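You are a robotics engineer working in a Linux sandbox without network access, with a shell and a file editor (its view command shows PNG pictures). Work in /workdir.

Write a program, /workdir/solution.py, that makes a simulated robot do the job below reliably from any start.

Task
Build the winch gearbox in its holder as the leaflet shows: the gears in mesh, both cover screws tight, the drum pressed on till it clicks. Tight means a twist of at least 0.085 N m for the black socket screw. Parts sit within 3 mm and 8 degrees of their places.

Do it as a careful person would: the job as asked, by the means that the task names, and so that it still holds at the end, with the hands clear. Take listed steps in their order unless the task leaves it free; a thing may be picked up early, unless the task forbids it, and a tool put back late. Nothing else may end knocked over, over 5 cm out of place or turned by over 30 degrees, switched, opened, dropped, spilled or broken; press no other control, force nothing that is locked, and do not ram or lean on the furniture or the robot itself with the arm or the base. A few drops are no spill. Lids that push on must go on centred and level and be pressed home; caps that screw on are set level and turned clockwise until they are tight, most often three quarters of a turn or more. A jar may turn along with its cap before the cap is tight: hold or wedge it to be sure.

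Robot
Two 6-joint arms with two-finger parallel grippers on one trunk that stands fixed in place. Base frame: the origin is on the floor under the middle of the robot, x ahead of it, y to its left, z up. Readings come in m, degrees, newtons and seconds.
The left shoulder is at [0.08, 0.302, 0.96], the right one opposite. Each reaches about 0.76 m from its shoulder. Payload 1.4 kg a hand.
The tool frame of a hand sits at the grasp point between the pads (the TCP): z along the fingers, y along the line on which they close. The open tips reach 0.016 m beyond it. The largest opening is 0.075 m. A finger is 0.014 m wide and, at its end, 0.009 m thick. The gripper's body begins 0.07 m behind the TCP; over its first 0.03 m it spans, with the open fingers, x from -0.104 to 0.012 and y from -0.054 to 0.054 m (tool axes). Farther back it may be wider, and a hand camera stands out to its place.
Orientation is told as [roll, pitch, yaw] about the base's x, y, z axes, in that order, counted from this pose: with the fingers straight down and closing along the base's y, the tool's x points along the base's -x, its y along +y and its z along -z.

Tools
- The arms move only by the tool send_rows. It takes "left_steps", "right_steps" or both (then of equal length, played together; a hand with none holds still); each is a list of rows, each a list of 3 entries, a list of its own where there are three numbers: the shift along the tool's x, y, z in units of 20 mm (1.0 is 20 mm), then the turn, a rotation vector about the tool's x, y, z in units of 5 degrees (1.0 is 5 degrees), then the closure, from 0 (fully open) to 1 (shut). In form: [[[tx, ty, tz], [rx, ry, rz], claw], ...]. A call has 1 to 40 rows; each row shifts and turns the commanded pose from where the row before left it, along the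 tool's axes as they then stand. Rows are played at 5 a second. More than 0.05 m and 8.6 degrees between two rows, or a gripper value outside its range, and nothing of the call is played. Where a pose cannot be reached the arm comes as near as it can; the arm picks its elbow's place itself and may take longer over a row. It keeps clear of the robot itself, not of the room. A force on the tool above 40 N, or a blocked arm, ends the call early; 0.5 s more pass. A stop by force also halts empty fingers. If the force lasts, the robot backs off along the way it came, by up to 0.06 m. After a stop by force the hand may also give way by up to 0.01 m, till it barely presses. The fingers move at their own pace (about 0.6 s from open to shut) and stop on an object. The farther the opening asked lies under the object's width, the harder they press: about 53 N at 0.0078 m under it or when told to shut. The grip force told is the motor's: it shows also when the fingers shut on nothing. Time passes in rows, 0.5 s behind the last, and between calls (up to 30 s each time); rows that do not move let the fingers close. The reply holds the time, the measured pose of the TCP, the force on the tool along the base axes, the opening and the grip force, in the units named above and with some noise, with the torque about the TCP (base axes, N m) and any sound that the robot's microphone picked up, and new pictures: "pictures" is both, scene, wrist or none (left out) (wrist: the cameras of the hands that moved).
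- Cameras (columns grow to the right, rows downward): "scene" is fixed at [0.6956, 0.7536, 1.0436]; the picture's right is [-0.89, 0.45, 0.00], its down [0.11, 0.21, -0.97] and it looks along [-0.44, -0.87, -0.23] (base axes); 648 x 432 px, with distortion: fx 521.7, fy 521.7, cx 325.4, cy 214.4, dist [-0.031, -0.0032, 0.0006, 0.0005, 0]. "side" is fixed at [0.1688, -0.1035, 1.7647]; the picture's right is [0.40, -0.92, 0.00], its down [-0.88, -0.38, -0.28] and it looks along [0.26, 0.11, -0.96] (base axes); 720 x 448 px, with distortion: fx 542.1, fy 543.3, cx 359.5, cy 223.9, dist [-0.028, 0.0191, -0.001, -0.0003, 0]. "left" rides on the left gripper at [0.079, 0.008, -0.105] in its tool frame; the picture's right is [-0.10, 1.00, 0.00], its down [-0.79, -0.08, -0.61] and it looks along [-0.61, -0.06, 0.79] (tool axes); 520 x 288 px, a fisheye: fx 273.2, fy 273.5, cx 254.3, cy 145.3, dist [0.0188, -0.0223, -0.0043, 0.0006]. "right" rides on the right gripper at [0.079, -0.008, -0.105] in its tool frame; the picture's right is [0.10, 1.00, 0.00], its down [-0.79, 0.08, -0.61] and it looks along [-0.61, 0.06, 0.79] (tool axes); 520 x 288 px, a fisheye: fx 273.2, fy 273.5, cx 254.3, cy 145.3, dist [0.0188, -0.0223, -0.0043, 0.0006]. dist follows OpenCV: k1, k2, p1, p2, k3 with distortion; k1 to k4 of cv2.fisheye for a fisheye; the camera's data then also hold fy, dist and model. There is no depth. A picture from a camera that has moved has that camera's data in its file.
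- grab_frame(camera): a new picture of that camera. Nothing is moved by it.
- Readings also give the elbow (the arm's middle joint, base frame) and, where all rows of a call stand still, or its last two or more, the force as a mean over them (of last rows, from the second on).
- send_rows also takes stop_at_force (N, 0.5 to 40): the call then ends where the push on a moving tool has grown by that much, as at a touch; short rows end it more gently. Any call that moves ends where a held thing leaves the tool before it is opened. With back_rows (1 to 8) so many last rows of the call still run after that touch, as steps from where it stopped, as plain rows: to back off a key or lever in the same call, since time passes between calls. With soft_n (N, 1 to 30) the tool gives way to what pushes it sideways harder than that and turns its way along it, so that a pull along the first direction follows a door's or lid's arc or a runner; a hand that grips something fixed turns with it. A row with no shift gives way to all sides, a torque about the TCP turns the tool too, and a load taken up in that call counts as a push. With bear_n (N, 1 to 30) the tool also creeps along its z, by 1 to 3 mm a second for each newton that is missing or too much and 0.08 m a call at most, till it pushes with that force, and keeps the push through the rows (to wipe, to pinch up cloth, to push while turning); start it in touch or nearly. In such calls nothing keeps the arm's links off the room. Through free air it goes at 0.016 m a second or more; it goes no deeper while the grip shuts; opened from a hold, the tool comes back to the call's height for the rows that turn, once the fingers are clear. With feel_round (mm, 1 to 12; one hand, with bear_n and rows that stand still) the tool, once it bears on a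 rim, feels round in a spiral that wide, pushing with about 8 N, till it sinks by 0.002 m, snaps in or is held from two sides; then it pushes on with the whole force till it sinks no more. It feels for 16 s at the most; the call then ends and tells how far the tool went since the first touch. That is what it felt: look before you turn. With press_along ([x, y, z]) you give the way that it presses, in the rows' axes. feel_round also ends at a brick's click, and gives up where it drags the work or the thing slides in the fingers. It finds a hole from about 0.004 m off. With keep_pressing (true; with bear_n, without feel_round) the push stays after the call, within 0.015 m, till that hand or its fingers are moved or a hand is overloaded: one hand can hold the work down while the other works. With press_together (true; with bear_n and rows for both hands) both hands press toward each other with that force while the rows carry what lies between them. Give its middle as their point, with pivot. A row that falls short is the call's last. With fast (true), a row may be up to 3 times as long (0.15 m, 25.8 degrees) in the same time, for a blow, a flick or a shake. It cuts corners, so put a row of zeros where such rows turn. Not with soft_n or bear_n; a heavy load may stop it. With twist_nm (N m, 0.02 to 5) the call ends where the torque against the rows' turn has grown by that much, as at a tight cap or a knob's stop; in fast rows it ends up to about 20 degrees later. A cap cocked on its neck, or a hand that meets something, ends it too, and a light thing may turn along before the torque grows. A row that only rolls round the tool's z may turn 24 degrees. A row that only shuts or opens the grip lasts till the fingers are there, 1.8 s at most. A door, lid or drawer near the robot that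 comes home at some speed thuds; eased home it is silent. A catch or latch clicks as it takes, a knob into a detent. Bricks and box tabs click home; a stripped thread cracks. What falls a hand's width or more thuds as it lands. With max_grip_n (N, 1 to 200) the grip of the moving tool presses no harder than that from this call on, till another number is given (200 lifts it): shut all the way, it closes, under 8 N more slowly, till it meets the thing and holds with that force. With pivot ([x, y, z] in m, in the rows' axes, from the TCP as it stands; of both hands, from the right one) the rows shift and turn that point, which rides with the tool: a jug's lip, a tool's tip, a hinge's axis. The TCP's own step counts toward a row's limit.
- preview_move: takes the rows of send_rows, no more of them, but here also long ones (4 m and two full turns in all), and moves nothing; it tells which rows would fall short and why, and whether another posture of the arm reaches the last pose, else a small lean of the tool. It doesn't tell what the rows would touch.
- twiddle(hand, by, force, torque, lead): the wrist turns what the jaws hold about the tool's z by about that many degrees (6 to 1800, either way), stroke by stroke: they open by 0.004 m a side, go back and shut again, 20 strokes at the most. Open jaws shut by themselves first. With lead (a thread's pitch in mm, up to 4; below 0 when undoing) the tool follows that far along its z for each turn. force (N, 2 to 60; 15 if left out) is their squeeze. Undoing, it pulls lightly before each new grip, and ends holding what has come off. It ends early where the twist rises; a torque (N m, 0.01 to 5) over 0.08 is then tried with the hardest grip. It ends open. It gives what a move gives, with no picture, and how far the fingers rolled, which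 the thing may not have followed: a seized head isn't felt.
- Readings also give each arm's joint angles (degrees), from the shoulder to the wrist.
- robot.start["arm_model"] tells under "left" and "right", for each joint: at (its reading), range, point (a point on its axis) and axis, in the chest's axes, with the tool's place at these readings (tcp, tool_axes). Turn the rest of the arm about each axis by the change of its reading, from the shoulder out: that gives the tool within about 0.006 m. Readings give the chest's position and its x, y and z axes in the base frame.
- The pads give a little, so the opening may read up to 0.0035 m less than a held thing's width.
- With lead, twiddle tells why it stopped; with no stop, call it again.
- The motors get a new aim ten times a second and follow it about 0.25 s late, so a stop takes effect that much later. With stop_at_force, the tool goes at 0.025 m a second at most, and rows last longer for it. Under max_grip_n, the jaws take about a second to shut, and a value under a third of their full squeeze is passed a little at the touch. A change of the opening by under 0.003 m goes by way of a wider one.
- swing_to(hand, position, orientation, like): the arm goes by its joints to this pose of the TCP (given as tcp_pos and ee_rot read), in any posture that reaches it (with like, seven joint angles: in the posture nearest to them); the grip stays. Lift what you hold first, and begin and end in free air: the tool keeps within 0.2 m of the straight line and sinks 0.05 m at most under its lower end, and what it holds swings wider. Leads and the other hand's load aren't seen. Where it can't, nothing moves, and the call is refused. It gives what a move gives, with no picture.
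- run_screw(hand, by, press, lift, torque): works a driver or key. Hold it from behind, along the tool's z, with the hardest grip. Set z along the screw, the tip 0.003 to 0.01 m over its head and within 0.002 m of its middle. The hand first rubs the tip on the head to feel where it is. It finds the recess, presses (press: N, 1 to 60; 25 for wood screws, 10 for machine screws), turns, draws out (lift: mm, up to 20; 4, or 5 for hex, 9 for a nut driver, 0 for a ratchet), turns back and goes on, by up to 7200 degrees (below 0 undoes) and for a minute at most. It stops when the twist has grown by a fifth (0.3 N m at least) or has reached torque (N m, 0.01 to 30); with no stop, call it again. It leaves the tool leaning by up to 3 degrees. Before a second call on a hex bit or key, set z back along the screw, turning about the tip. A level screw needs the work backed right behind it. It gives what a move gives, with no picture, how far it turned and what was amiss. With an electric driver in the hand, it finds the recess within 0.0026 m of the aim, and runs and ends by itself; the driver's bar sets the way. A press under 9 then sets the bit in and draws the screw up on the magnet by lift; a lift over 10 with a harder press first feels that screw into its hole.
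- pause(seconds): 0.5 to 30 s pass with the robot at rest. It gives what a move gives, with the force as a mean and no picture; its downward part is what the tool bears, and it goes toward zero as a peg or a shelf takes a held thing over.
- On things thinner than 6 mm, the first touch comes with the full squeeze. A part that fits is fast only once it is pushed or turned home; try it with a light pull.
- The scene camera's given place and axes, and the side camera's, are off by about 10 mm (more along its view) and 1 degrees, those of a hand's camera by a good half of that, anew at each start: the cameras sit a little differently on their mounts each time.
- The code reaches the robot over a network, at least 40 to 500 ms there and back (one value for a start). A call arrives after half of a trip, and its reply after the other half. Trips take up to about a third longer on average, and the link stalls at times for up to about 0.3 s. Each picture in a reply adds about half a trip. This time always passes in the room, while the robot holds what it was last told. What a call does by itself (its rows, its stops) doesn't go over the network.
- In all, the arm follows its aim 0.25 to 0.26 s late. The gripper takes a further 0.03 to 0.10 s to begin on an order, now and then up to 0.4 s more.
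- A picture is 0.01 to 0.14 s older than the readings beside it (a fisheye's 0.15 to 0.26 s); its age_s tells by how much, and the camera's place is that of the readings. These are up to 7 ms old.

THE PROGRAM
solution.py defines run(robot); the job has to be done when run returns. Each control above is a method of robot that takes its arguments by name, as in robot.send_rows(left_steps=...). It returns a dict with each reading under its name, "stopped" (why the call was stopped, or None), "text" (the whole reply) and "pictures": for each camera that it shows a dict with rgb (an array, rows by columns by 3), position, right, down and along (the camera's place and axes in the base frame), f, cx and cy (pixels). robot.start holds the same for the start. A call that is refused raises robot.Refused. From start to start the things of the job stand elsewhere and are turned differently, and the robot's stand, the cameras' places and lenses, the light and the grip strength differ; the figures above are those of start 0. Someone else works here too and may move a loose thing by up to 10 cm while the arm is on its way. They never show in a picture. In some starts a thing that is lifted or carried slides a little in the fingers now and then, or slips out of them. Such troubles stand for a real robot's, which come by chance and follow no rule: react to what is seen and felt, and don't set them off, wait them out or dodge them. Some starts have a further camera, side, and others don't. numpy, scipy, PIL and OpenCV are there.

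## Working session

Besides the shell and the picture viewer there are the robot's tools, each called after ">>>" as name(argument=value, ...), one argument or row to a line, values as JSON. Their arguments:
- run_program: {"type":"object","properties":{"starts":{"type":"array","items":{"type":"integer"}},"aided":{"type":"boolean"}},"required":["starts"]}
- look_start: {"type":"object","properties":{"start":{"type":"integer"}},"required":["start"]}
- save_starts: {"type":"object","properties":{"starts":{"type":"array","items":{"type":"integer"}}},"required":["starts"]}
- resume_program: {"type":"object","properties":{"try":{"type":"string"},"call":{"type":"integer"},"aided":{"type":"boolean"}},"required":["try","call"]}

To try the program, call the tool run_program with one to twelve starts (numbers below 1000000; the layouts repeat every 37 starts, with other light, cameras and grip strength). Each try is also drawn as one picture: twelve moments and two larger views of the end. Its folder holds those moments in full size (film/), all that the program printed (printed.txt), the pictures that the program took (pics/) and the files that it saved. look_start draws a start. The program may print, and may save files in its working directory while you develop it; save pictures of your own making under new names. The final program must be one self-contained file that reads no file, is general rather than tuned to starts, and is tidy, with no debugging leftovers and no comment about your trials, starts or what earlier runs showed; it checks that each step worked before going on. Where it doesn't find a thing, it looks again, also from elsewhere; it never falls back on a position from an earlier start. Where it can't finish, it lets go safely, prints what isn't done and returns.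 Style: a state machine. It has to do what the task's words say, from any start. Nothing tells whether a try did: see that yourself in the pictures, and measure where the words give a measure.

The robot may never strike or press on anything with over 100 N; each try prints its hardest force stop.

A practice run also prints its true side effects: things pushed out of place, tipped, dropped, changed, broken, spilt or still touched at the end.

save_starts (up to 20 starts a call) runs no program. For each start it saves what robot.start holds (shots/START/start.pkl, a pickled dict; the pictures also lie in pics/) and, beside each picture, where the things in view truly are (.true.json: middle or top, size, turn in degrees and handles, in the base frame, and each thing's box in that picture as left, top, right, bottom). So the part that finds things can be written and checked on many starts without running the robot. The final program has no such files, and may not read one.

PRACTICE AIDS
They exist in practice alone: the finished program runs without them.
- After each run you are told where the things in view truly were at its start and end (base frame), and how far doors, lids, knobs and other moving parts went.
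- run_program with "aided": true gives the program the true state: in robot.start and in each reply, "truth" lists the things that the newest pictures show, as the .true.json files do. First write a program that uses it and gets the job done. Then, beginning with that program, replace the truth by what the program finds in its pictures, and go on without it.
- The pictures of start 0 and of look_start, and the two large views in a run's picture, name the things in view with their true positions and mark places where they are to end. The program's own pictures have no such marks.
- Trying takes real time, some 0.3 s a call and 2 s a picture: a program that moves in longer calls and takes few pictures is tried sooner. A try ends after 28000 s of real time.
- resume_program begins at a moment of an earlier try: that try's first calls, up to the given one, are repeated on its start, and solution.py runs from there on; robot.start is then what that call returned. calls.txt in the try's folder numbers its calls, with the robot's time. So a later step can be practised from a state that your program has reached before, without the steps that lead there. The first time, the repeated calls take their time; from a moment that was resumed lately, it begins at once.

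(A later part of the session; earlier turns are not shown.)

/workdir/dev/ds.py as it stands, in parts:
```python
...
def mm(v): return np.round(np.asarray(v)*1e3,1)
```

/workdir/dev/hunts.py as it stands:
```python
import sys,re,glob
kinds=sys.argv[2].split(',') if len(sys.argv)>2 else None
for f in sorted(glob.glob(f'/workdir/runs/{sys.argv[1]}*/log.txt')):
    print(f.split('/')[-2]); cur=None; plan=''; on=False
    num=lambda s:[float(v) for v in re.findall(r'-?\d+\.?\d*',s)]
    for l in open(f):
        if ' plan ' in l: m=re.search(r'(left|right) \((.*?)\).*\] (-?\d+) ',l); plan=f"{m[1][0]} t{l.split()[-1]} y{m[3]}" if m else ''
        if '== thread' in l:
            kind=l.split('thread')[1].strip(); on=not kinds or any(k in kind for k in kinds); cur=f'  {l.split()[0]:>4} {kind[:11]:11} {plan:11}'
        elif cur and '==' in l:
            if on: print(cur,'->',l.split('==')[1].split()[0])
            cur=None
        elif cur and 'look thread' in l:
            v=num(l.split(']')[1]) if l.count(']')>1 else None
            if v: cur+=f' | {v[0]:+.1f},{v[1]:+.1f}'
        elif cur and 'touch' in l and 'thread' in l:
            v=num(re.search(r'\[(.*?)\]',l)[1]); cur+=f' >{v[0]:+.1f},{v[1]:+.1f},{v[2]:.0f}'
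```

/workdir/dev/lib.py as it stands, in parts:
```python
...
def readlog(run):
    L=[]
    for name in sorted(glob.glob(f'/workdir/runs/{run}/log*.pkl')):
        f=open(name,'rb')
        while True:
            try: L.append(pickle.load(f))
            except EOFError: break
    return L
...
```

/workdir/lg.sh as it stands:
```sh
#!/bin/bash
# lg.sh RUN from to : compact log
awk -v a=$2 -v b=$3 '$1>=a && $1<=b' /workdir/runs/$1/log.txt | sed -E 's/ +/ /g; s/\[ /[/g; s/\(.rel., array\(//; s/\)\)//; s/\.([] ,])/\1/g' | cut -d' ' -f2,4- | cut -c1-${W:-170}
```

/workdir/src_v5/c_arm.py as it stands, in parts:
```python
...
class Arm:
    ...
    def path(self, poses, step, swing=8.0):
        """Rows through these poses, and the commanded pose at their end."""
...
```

```bash
cd /workdir && cat > dev/tc.py <<'EOF'
# true pose of cover / long shaft / screws relative to the case, whenever it changes
import sys; sys.path.insert(0,'/workdir/dev')
from ds import *
log=readlog(sys.argv[1]); last=None; case=None
for n,(name,k,o) in enumerate(log):
    T=o.get('truth') or []
    c=[t for t in T if 'gearbox case' in t['name']]
    if c: case=c[0]
    if case is None or not int(sys.argv[2])<=n<=int(sys.argv[3]): continue
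    out=[f"case {mm(case['centre'])[:2]} y{case['yaw']} t{case['tilt']}"]
    for t in T:
        d=mm(np.array(t['centre'])-case['centre'])
        if abs(d[0])<30 and abs(d[1])<70 and any(w in t['name'] for w in ('cover','long','screw')) and 'rest' not in t['name']:
            out.append(f"{t['name'][:14]} {d[0]:.0f},{d[1]:.0f},{t['centre'][2]*1e3:.0f} t{t['tilt']}"+(f" y{t['yaw']}" if 'cover' in t['name'] and 'screw' not in t['name'] else ''))
    s=' | '.join(out)
    if s!=last: print(n,s); last=s
EOF
python3 dev/tc.py 035_start84 232 330 | cut -c1-200 | head -50
```

```text
232 case [330.  51.] y-90.0 t0 | long steel sha 1,-22,777 t0 | clear gearbox  1,0,800 t0 y-90.0
233 case [330.  51.] y-90.0 t0 | long steel sha 1,-22,777 t0 | clear gearbox  1,0,789 t0 y-90.0
234 case [330.  51.] y-90.0 t0 | long steel sha 1,-22,777 t1 | clear gearbox  2,0,785 t0 y-90.0
246 case [330.  51.] y-90.0 t0 | long steel sha 1,-22,777 t1 | clear gearbox  2,0,785 t0 y-90.0 | black socket s 0,58,811 t1
248 case [330.  51.] y-90.0 t0 | long steel sha 1,-22,777 t1 | clear gearbox  2,0,785 t0 y-90.0 | black socket s 1,58,800 t1
250 case [330.  51.] y-90.0 t0 | long steel sha 1,-22,777 t0 | clear gearbox  1,0,785 t0 y-90.0 | black socket s 0,58,789 t0
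258 case [330.  51.] y-90.0 t0 | long steel sha 1,-22,777 t1 | clear gearbox  2,0,785 t0 y-90.0 | black socket s 0,58,789 t0
259 case [330.  51.] y-90.0 t0 | long steel sha 1,-22,777 t0 | clear gearbox  1,0,785 t0 y-90.0 | black socket s 0,58,789 t0
260 case [330.  51.] y-90.0 t0 | long steel sha 0,-22,777 t1 | clear gearbox  0,0,785 t0 y-92.0 | black socket s 0,58,789 t0
261 case [330.  51.] y-90.0 t0 | long steel sha 0,-22,777 t1 | clear gearbox  0,0,785 t0 y-91.0 | black socket s 0,58,789 t0
263 case [330.  51.] y-90.0 t0 | long steel sha 1,-22,777 t0 | clear gearbox  0,0,785 t0 y-91.0 | black socket s 0,58,789 t0
264 case [330.  51.] y-90.0 t0 | long steel sha 0,-22,777 t2 | clear gearbox  0,0,785 t0 y-92.0 | black socket s 0,58,789 t0
266 case [330.  51.] y-90.0 t0 | long steel sha 0,-22,777 t2 | clear gearbox  0,0,785 t0 y-92.0 | black socket s 0,58,788 t0
267 case [330.  51.] y-90.0 t0 | long steel sha 0,-22,777 t3 | clear gearbox  0,1,785 t0 y-92.0 | black socket s 0,58,789 t0
269 case [330.  51.] y-90.0 t0 | long steel sha 0,-22,777 t3 | clear gearbox  0,1,785 t0 y-92.0 | black socket s 0,58,788 t0
272 case [330.  50.] y-90.0 t0 | long steel sha -3,-21,777 t8 | clear gearbox  -3,2,785 t0 y-94.0 | black socket s 0,58,788 t0
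273 case [330.  51.] y-90.0 t0 | long steel sha -3,-22,777 t7 | clear gearbox  -2,1,785 t0 y-94.0 | black socket s 0,58,788 t0
275 case [330.  51.] y-90.0 t0 | long steel sha -2,-22,777 t6 | clear gearbox  -2,1,785 t0 y-93.0 | black socket s 0,58,788 t0
278 case [330.  51.] y-90.0 t0 | long steel sha -2,-22,777 t6 | clear gearbox  -2,1,785 t0 y-93.0 | black socket s 0,58,787 t0
284 case [330.  51.] y-90.0 t0 | long steel sha -2,-22,777 t5 | clear gearbox  -2,1,785 t0 y-93.0 | black socket s 0,58,787 t0
287 case [330.  51.] y-90.0 t0 | long steel sha -2,-22,777 t5 | clear gearbox  -1,1,785 t0 y-93.0 | black socket s 0,58,786 t0
290 case [330.  51.] y-90.0 t0 | long steel sha -1,-22,777 t4 | clear gearbox  -1,1,785 t0 y-93.0 | black socket s 0,58,786 t0
296 case [330.  50.] y-90.0 t0 | long steel sha -2,-21,777 t4 | clear gearbox  -2,1,785 t0 y-92.0 | black socket s 0,58,786 t0
297 case [330.  50.] y-90.0 t0 | long steel sha -2,-21,777 t4 | clear gearbox  -2,1,785 t0 y-93.0 | black socket s 0,58,786 t0
300 case [330.  50.] y-90.0 t0 | long steel sha -1,-21,777 t4 | clear gearbox  -1,2,785 t0 y-93.0 | black socket s 0,58,786 t0
301 case [330.  50.] y-90.0 t0 | long steel sha -2,-21,777 t4 | clear gearbox  -2,2,785 t0 y-93.0 | black socket s 0,58,786 t0
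314 case [330.  50.] y-90.0 t0 | long steel sha -2,-21,777 t4 | clear gearbox  -2,2,785 t0 y-93.0 | black socket s 0,58,786 t0 | black socket s 0,-59,812 t1
316 case [330.  50.] y-90.0 t0 | long steel sha -2,-21,777 t4 | clear gearbox  -2,2,785 t0 y-93.0 | black socket s 0,58,786 t0 | black socket s 0,-59,801 t1
318 case [330.  50.] y-90.0 t0 | long steel sha -2,-21,777 t4 | clear gearbox  -2,2,785 t0 y-93.0 | black socket s 0,58,786 t0 | black socket s -1,-58,796 t1
319 case [330.  50.] y-90.0 t0 | long steel sha -2,-21,777 t4 | clear gearbox  -2,2,785 t0 y-93.0 | black socket s 0,58,786 t0 | black socket s 1,-57,801 t1
320 case [330.  50.] y-90.0 t0 | long steel sha -2,-21,777 t4 | clear gearbox  -2,2,785 t0 y-93.0 | black socket s 0,58,786 t0 | black socket s 0,-57,801 t1
321 case [330.  50.] y-90.0 t0 | long steel sha -2,-21,777 t4 | clear gearbox  -2,2,785 t0 y-93.0 | black socket s 0,58,786 t0 | black socket s -1,-58,796 t2
322 case [330.  50.] y-90.0 t0 | long steel sha -2,-21,777 t4 | clear gearbox  -2,2,785 t0 y-93.0 | black socket s 0,58,786 t0 | black socket s 0,-56,801 t2
324 case [330.  50.] y-90.0 t0 | long steel sha -2,-21,777 t4 | clear gearbox  -2,2,785 t0 y-93.0 | black socket s 0,58,786 t0 | black socket s 0,-57,796 t2
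325 case [330.  50.] y-90.0 t0 | long steel sha -2,-21,777 t4 | clear gearbox  -2,2,785 t0 y-93.0 | black socket s 0,58,786 t0 | black socket s 1,-56,801 t2
327 case [330.  50.] y-90.0 t0 | long steel sha -2,-21,777 t4 | clear gearbox  -2,2,785 t0 y-93.0 | black socket s 0,58,786 t0 | black socket s 1,-56,796 t2
328 case [330.  50.] y-90.0 t0 | long steel sha -2,-21,777 t4 | clear gearbox  -2,2,785 t0 y-93.0 | black socket s 0,58,786 t0 | black socket s -1,-58,801 t2
330 case [330.  50.] y-90.0 t0 | long steel sha -2,-21,777 t4 | clear gearbox  -2,2,785 t0 y-93.0 | black socket s 0,58,786 t0 | black socket s -2,-58,796 t2
```

```bash
cd /workdir && W=170 ./lg.sh 035_start84 432 456; python3 dev/tc.py 035_start84 432 456 | cut -c1-220 | head -30
```

```text
432 thread sink touch 11 [-0.3, -1.6, 47.6] F [0 -1 2] w 7.80 STOP 
433 hover move 11 [0.4, 2.9, 53.1] F [-1 0 1] w 7.80 
434 look thread [0.1 -0 -0.4] [0.4 2.7 52.8]
435 thread sink touch 12 [0.5, 2.7, 47.1] F [1 1 2] w 7.80 STOP 
436 hover move 12 [-2.6, -0.9, 51.7] F [2 1 1] w 7.80 
437 look thread [-0.2 -0 0.3] [-2.9 -1 52 ]
438 thread sink touch 11 [-2.9, -0.1, 41.3] F [1 0 2] w 7.80 STOP 
438 == seat screw
439 let_go set_opening 2 [-2.9, -0.1, 41.2] F [-0 -0 1] w 17.00 
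439 == inspect screw
440 rise shift 8 [315.8 1.7 837.1] F [1 1 -2] w 17.00 
441 look inspect [-0.3 0.2 -0.4] 
441 see_case [320.4 60.7 740 ] d [0 0 0.1 0.2 0.2 0 ] share 0.45 
441 inspect [319.8 2.4 781.9] d [0 -0.9 0 0.1 -0 -0.1] share 0.31 ([0.327, -0.007, 0.79], 0, -102.0)
441 likeness 0.62
441 == tighten screw
442 travel move 20 [237.3 -428.8 948.7] F [0 -0 2] w 17.00 
443 travel move 21 [319 3.2 827.1] F [-1 0 0] w 17.30 
444 look tighten [-1.1 0.6 -2.6] 
444 see_case [320.3 60.6 740 ] d [-0 -0 0.2 -0 -0.1 0 ] share 0.47 
445 descend move 3 [320.3 3.3 815.4] F [-1 2 2] w 17.30 
446 descend move 3 [319.5 2.7 806.6] F [0 -1 0] w 17.30 
447 tighten roll 6 [324.9 0.5 806.3] F [4 -3 5] w 17.30 ('T', -0.06, 20) 
448 tighten move 1 [324.1 1 806.5] F [4 -3 4] w 17.30 
449 tighten roll 12 [321.8 -2.5 807.6] F [3 -7 3] w 0.00 ('T', 0.09, -99) 
449 !! TROUBLE the fingers stand 0 mm apart on the screw
449 == recover screw
450 recover set_opening 2 [327 -5.1 808.4] F [1 -2 1] w 23.90 
450 == feel screw
451 rise shift 4 [317.8 8.1 821 ] F [2 -3 -2] w 23.90 
452 feel set_opening 2 [318.9 9.2 821.9] F [-0 0 -1] w 0.00 
453 travel move 8 [317.9 2.3 823.8] F [-0 -1 2] w 0.00 
454 feel touch 15 [317.7 3 812.8] F [-1 -0 2] w 0.00 STOP 
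455 rise shift 2 [317.8 2.9 815.5] F [0 0 -2] w 0.00 
455 == tighten screw
456 travel move 22 [319.3 2.1 827 ] F [0 -2 1] w 16.90 
432 case [330.  51.] y-90.0 t0 | long steel sha -2,-22,777 t4 | clear gearbox  -1,1,785 t0 y-93.0 | black socket s 0,58,786 t0 | black socket s -1,-60,796 t2
433 case [330.  51.] y-90.0 t0 | long steel sha -2,-22,777 t4 | clear gearbox  -1,1,785 t0 y-93.0 | black socket s 0,58,786 t0 | black socket s 0,-55,802 t2
434 case [330.  51.] y-90.0 t0 | long steel sha -2,-22,777 t4 | clear gearbox  -1,1,785 t0 y-93.0 | black socket s 0,58,786 t0 | black socket s 0,-55,801 t2
435 case [330.  51.] y-90.0 t0 | long steel sha -2,-22,777 t4 | clear gearbox  -1,1,785 t0 y-93.0 | black socket s 0,58,786 t0 | black socket s 0,-55,796 t2
436 case [330.  51.] y-90.0 t0 | long steel sha -2,-22,777 t4 | clear gearbox  -1,1,785 t0 y-93.0 | black socket s 0,58,786 t0 | black socket s -3,-59,801 t2
438 case [330.  51.] y-90.0 t0 | long steel sha -2,-22,777 t4 | clear gearbox  -1,1,785 t0 y-93.0 | black socket s 0,58,786 t0 | black socket s -3,-58,790 t2
439 case [330.  51.] y-90.0 t0 | long steel sha -2,-22,777 t4 | clear gearbox  -1,1,785 t0 y-93.0 | black socket s 0,58,786 t0 | black socket s -3,-58,790 t0
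447 case [330.  51.] y-90.0 t0 | long steel sha -2,-22,777 t4 | clear gearbox  -2,1,785 t0 y-93.0 | black socket s 0,58,786 t0 | black socket s -3,-58,790 t0
448 case [330.  51.] y-90.0 t0 | long steel sha -2,-22,777 t4 | clear gearbox  -2,1,785 t0 y-93.0 | black socket s 0,58,786 t0 | black socket s -4,-58,790 t0
449 case [330.  51.] y-90.0 t0 | long steel sha -2,-22,777 t4 | clear gearbox  -2,1,785 t0 y-93.0 | black socket s 0,58,786 t0 | black socket s -7,-55,790 t31
450 case [330.  51.] y-90.0 t0 | long steel sha -2,-22,777 t4 | clear gearbox  -2,1,785 t0 y-93.0 | black socket s 0,58,786 t0 | black socket s -6,-55,791 t27
451 case [330.  51.] y-90.0 t0 | long steel sha -2,-22,777 t4 | clear gearbox  -2,1,785 t0 y-93.0 | black socket s 0,58,786 t0 | black socket s -10,-49,792 t76
454 case [330.  51.] y-90.0 t0 | long steel sha -2,-22,777 t4 | clear gearbox  -2,1,785 t0 y-93.0 | black socket s 0,58,786 t0 | black socket s -10,-49,792 t75
455 case [330.  51.] y-90.0 t0 | long steel sha -2,-22,777 t4 | clear gearbox  -2,1,785 t0 y-93.0 | black socket s 0,58,786 t0 | black socket s -10,-49,792 t76
```

```bash
cd /workdir && python3 dev/hunts.py 035 | cut -c1-200 | tail -64
```

```text
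035_start76
    45 bush        l t0 y-84   | +1.0,+1.1 >+1.2,+0.6,15 | +0.4,+0.7 >+0.9,+0.6,9 -> seat
    66 bush        l t-14 y24  | +0.2,+1.1 >-1.3,-0.6,15 | -0.1,-1.5 >-2.1,-3.2,15 | +0.6,-0.0 >-0.4,-1.1,16 | -0.2,+0.4 >-1.3,-0.7,15 | +0.6,+0.9 >-0.6,-0.2,16 -> seat
   108 bush        l t4 y-60   | -0.5,-0.6 >-0.1,-0.6,14 -> seat
   124 short shaft l t8 y-84   | +0.5,+0.9 >+1.0,+0.6,8 -> seat
   144 short shaft l t8 y-24   | +1.5,-0.2 >+0.9,+0.3,8 -> seat
   159 long shaft  l t8 y-24   | -0.8,+0.5 >-0.5,-0.3,8 -> seat
   174 spacer      l t15 y-84  | +0.2,+0.7 -> seat
   193 orange gear r t4 y84    | +1.5,-1.9 | +1.1,-0.7 -> seat
   214 pinion      l t15 y-96  | +0.4,+1.3 -> seat
   234 blue gear   r t8 y72    | +0.5,+0.8 -> seat
   252 cover       r t8 y90    | -0.7,+0.4 -> seat
   271 screw       l t8 y-48   | +0.3,+1.5 >+0.2,-0.3,41 -> seat
   336 screw       r t-7 y24   | +0.2,-1.0 >+0.9,-1.7,48 | -0.7,+0.4 >+0.1,+0.1,48 | -1.7,-0.4 >-1.4,-0.7,48 | +0.8,-0.0 >+0.9,-0.6,48 | +1.0,+0.5 >+1.0,+0.3,48 | -0.3,+0.0 >-1.0,-0.5,48 | +0.2,-0.0 >
   432 drum        r t8 y36    | +0.7,-0.8 -> press
035_start77
    45 bush        l t0 y-84   | +0.7,+0.9 >+0.0,+1.3,15 | -0.6,+0.6 >-1.3,+1.1,16 -> seat
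    68 bush        l t0 y48    | -0.6,+0.7 >-1.0,-0.2,15 -> seat
    84 bush        l t25 y-60  | +0.5,+1.5 >+1.2,+0.7,16 | -1.3,-1.0 >-0.7,-0.8,14 -> seat
   106 short shaft l t8 y-84   | -0.0,+1.9 >+0.9,+2.7,22 | -1.2,+1.0 >+0.3,+0.7,8 -> seat
   124 short shaft l t12 y-36  | -0.1,+1.1 >+0.7,+0.9,8 -> seat
   139 long shaft  l t15 y-36  | +0.5,+1.7 | -0.4,-0.0 >+0.3,-0.7,8 -> seat
   157 spacer      r t12 y24   | +1.3,+0.0 | +0.7,-1.3 -> seat
   177 orange gear r t8 y96    | +1.2,-0.4 | -0.1,+0.4 -> seat
   199 pinion      l t15 y-84  | +0.3,+0.8 -> seat
   217 blue gear   l t8 y-60   | +0.0,+1.7 | +0.3,+0.6 | -1.2,+1.2 | -1.1,-0.1 | -1.5,+1.2 | -1.4,+1.0 | -3.9,+0.6 | -2.4,+1.2 | -2.7,+0.3 | -2.0,+1.5 | -1.4,+2.0 | -2.9,+2.0 | -2.5,+1.1 | -2.2,+1.2 |
   283 blue gear   l t8 y-60   | +0.7,+0.9 -> seat
   328 cover       l t0 y-90   | +0.5,+0.6 | -0.0,+0.4 | -1.0,+0.2 | -0.2,-0.7 | -0.5,+1.5 -> seat
   358 screw       l t8 y-24   | +0.0,+0.9 >+0.8,+0.6,48 | -1.3,+0.2 >+0.2,-0.3,41 -> seat
   430 screw       l t8 y-48   | +0.3,+0.4 >+0.4,+0.1,41 -> seat
   494 drum        r t8 y48    | +1.4,-1.1 | +0.6,-1.2 -> press
035_start81
    45 bush        l t0 y-84   | +0.9,+1.0 >+0.8,+1.1,15 | +0.2,+0.4 >+0.0,+0.4,9 -> seat
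    66 bush        r t8 y60    | +0.1,+0.0 >-0.0,+1.4,15 -> seat
    84 bush        l t20 y-84  | +0.4,+0.5 >-1.0,+0.9,15 -> seat
   101 short shaft r t25 y84   | -0.2,-0.2 >+0.3,+0.2,8 -> seat
   117 short shaft l t8 y-12   | +0.0,+0.9 >+0.5,+1.1,21 | -0.5,-0.5 >-0.5,-0.0,8 -> seat
   135 long shaft  l t8 y-12   | -0.7,+1.2 >+0.1,+0.6,9 -> seat
   150 spacer      l t4 y12    | -0.5,+0.0 -> seat
   192 orange gear r t8 y96    | +1.2,-0.5 -> seat
   212 pinion      r t8 y84    | +0.0,-1.2 -> seat
   232 blue gear   r t8 y72    | +1.9,-0.8 | -0.2,-0.4 -> seat
   256 cover       r t8 y90    | -0.0,+0.5 -> seat
   275 screw       l t8 y-12   | +0.1,+1.1 >+0.1,-0.5,42 -> seat
   345 screw       l t-14 y12  | +1.8,-0.5 >-0.5,-0.9,48 | -0.7,-1.4 | +0.2,-1.1 >-0.8,-0.2,42 -> seat
   414 drum        r t8 y48    | +1.2,-0.7 | +0.6,-0.4 -> press
035_start84
    45 bush        l t0 y-84   | +1.1,+1.2 >+1.5,+1.3,15 | -0.4,+0.5 >+0.1,+0.6,9 -> seat
    66 bush        r t8 y72    | +1.6,-0.9 | +0.3,-0.8 >+0.8,-0.0,14 -> seat
    86 bush        l t15 y-72  | -0.5,-0.4 >-0.2,+0.1,8 -> seat
   101 short shaft l t8 y-96   | +0.7,+1.1 >+0.8,+0.6,8 -> seat
   116 short shaft l t8 y-36   | +0.7,+0.3 >+1.3,+0.7,8 -> seat
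   131 long shaft  l t8 y-48   | +0.5,+0.9 >+0.0,+0.8,8 -> seat
   146 spacer      l t15 y-84  | +1.0,+0.8 -> seat
   165 orange gear r t8 y96    | +1.7,-0.3 | +0.2,-0.7 -> seat
   186 pinion      l t15 y-96  | -0.3,+1.1 -> seat
   205 blue gear   r t8 y72    | +1.2,-0.7 -> seat
   223 cover       r t8 y90    | -0.5,-0.0 | +1.5,-1.1 | +0.4,-0.3 -> seat
   247 screw       l t8 y-36   | +0.3,+0.6 >-0.3,-0.2,42 -> seat
   315 screw       r t8 y48    | +0.3,-1.2 >-0.1,-0.6,47 | +1.0,+0.5 >+0.1,-0.0,48 | +0.8,+1.5 >-0.3,+0.9,48 | +1.2,+1.2 >+1.0,+1.0,48 | -0.8,-0.6 >-1.3,-0.5,48 | +2.1,-1.3 >+1.2,-1.9,48 | +0.2,+0.4 >
   387 screw       r t15 y48   | -0.0,-0.4 >+0.4,-0.3,48 | -0.5,-0.0 >-0.7,-0.5,48 | +0.9,+0.8 >+0.6,+0.1,48 | -0.1,+1.4 >+0.1,+1.1,47 | -1.4,-1.7 >-0.9,-1.9,48 | -1.5,+0.5 >-1.5,+0.7,48 | +1.6,+0.4 >
```

```bash
cd /workdir && W=150 ./lg.sh 035_start77 205 232; cat > dev/tp.py <<'EOF'
# true pose of one part (and the long shaft) relative to the case at given calls
import sys; sys.path.insert(0,'/workdir/dev')
from ds import *
log=readlog(sys.argv[1]); case=None; last=None
for n,(name,k,o) in enumerate(log):
    T=o.get('truth') or []
    c=[t for t in T if 'gearbox case' in t['name']]
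    if c: case=c[0]
    if case is None or not int(sys.argv[2])<=n<=int(sys.argv[3]): continue
    out=[]
    for t in T:
        d=mm(np.array(t['centre'])-case['centre'])
        if abs(d[0])<40 and abs(d[1])<75 and any(w in t['name'] for w in sys.argv[4:]):
            out.append(f"{t['name'][:12]} {d[0]:.0f},{d[1]:.0f},{t['centre'][2]*1e3:.0f} t{t['tilt']}")
    s=' | '.join(out)
    if s!=last: print(n,s); last=s
EOF
python3 dev/tp.py 035_start77 214 240 blue long | head -30
```

```text
205 seat sink touch 7 [0.6, 0.7, 21.9] F [1 -1 3] w 9.40 STOP 
206 let_go set_opening 2 [0.4, 1.6, 21.5] F [1 -1 1] w 18.20 
206 == inspect pinion
207 rise shift 8 [382.2 100.2 816.4] F [1 -0 -2] w 18.20 
208 look inspect [-0.1 0.3 -0.6] 
208 see_case [380.6 60.6 740 ] d [0 0 -0.1 0 0 0 ] share 0.48 
208 inspect [380.8 98.5 761.7] d [-0.2 0 0 0.2 -0.1 0.2] share 0.43 ([0.381, 0.089, 0.771], 0, -127.0)
208 likeness 0.03
208 == choose blue gear
208 plan blue gear [306.3 158.4 740 ] left (-24, 8, 0) 62.00 goal [380.5 38.6 770.5] -60 step 10.28 tilt 8
208 == approach blue gear
209 travel move 22 [305.9 158.9 776.3] F [-1 -0 2] w 61.70 
210 look approach [0.1 0.6 0.3] 
210 see_thing [306.1 158.1 740 ] d [0 0 0 -0.2 -0.3 0 ] share 0.75 ([0.306, 0.148, 0.744], 0, 173.0)
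210 likeness 0.95
210 == grip blue gear
211 descend move 4 [306.1 158.2 765.3] F [-2 3 1] w 61.70 
212 look grip [0.6 1.2 -0.3] 
212 see_thing [306.1 158.5 740 ] d [0 0 0 -0 0.4 0 ] share 0.71 ([0.306, 0.148, 0.744], 0, 173.0)
212 likeness 0.95
213 descend move 3 [306 158.8 759 ] F [1 -0 1] w 61.70 
214 close_on set_opening 2 [306.5 159.4 758.9] F [-0 0 0] w 46.10 
215 look close_on [-0.5 -0.2 -0 ] 
215 close_on [308.5 158.1 740 ] d [-0 -0 -0 2 -0.8 0 ] share 0.67 ([0.307, 0.148, 0.745], 0, 173.0)
215 == carry blue gear
216 travel move 18 [0.2, -0.5, 94.8] F [-1 0 1] w 46.10 
217 look carry [-0.2 -0.2 -0.7] 
217 see_case [380.8 60.6 740 ] d [-0 -0 0.2 0.2 0 0 ] share 0.43 
217 == thread blue gear
218 hover move 13 [0.3, 1.4, 69.5] F [-1 2 0] w 46.10 
219 look thread [-0.3 0.2 -0.6] [0 1.7 68.9]
220 passes sink touch 5 [1.7, 0.7, 64.7] F [-1 -1 6] w 46.10 
221 hover move 12 [0.1, 0.5, 69.1] F [-0 -0 1] w 46.10 
222 look thread [0.3 -0 0.4] [0.3 0.6 69.3]
223 passes sink touch 6 [1.9, -0.4, 66.1] F [-4 3 2] w 46.10 STOP 
224 hover move 11 [-0.3, 0.5, 70.2] F [1 -1 1] w 46.10 
225 look thread [0.2 0.6 -0.8] [-1.2 1.2 67.7]
226 passes sink touch 5 [0.1, -0 , 64.5] F [-1 -0 4] w 46.10 
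227 hover move 11 [-0.8, 0.3, 69.5] F [-2 0 2] w 46.10 
228 look thread [-0.3 -0.4 0.4] [-1.1 -0.1 69.9]
229 passes sink touch 6 [0.4, -1.1, 64.2] F [-1 1 6] w 46.10 
230 hover move 12 [-1.6, 1.4, 68.7] F [-1 -1 1] w 46.10 
231 look thread [0.1 -0.4 0.1] [-1.5 1.2 68.7]
232 passes sink touch 6 [-0.2, -1.9, 65.3] F [4 -2 3] w 46.10 STOP 
214 long steel s 1,-23,777 t0
216 long steel s 1,-23,777 t0 | blue output  0,-22,839 t1
218 long steel s 1,-23,777 t0 | blue output  0,-20,814 t0
220 long steel s 2,-23,777 t2 | blue output  2,-21,810 t1
221 long steel s 1,-22,777 t0 | blue output  0,-21,814 t0
223 long steel s 1,-22,777 t0 | blue output  2,-22,811 t0
224 long steel s 1,-22,777 t0 | blue output  0,-21,815 t0
225 long steel s 1,-22,777 t0 | blue output  -1,-21,813 t0
226 long steel s 1,-23,777 t1 | blue output  0,-22,810 t0
227 long steel s 1,-22,777 t0 | blue output  -1,-22,815 t0
229 long steel s 2,-23,777 t3 | blue output  1,-23,810 t1
230 long steel s 2,-23,777 t2 | blue output  -1,-21,814 t0
231 long steel s 2,-23,777 t2 | blue output  -2,-21,814 t0
232 long steel s 2,-23,777 t4 | blue output  1,-22,810 t1
233 long steel s 1,-23,777 t0 | blue output  -1,-21,815 t0
235 long steel s 2,-23,777 t2 | blue output  0,-22,810 t1
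236 long steel s 1,-23,777 t0 | blue output  -4,-21,815 t0
238 long steel s 1,-23,777 t0 | blue output  -2,-21,816 t0
239 long steel s 1,-23,777 t0 | blue output  -2,-20,816 t0
240 long steel s 1,-23,777 t0 | blue output  -3,-21,815 t0
```

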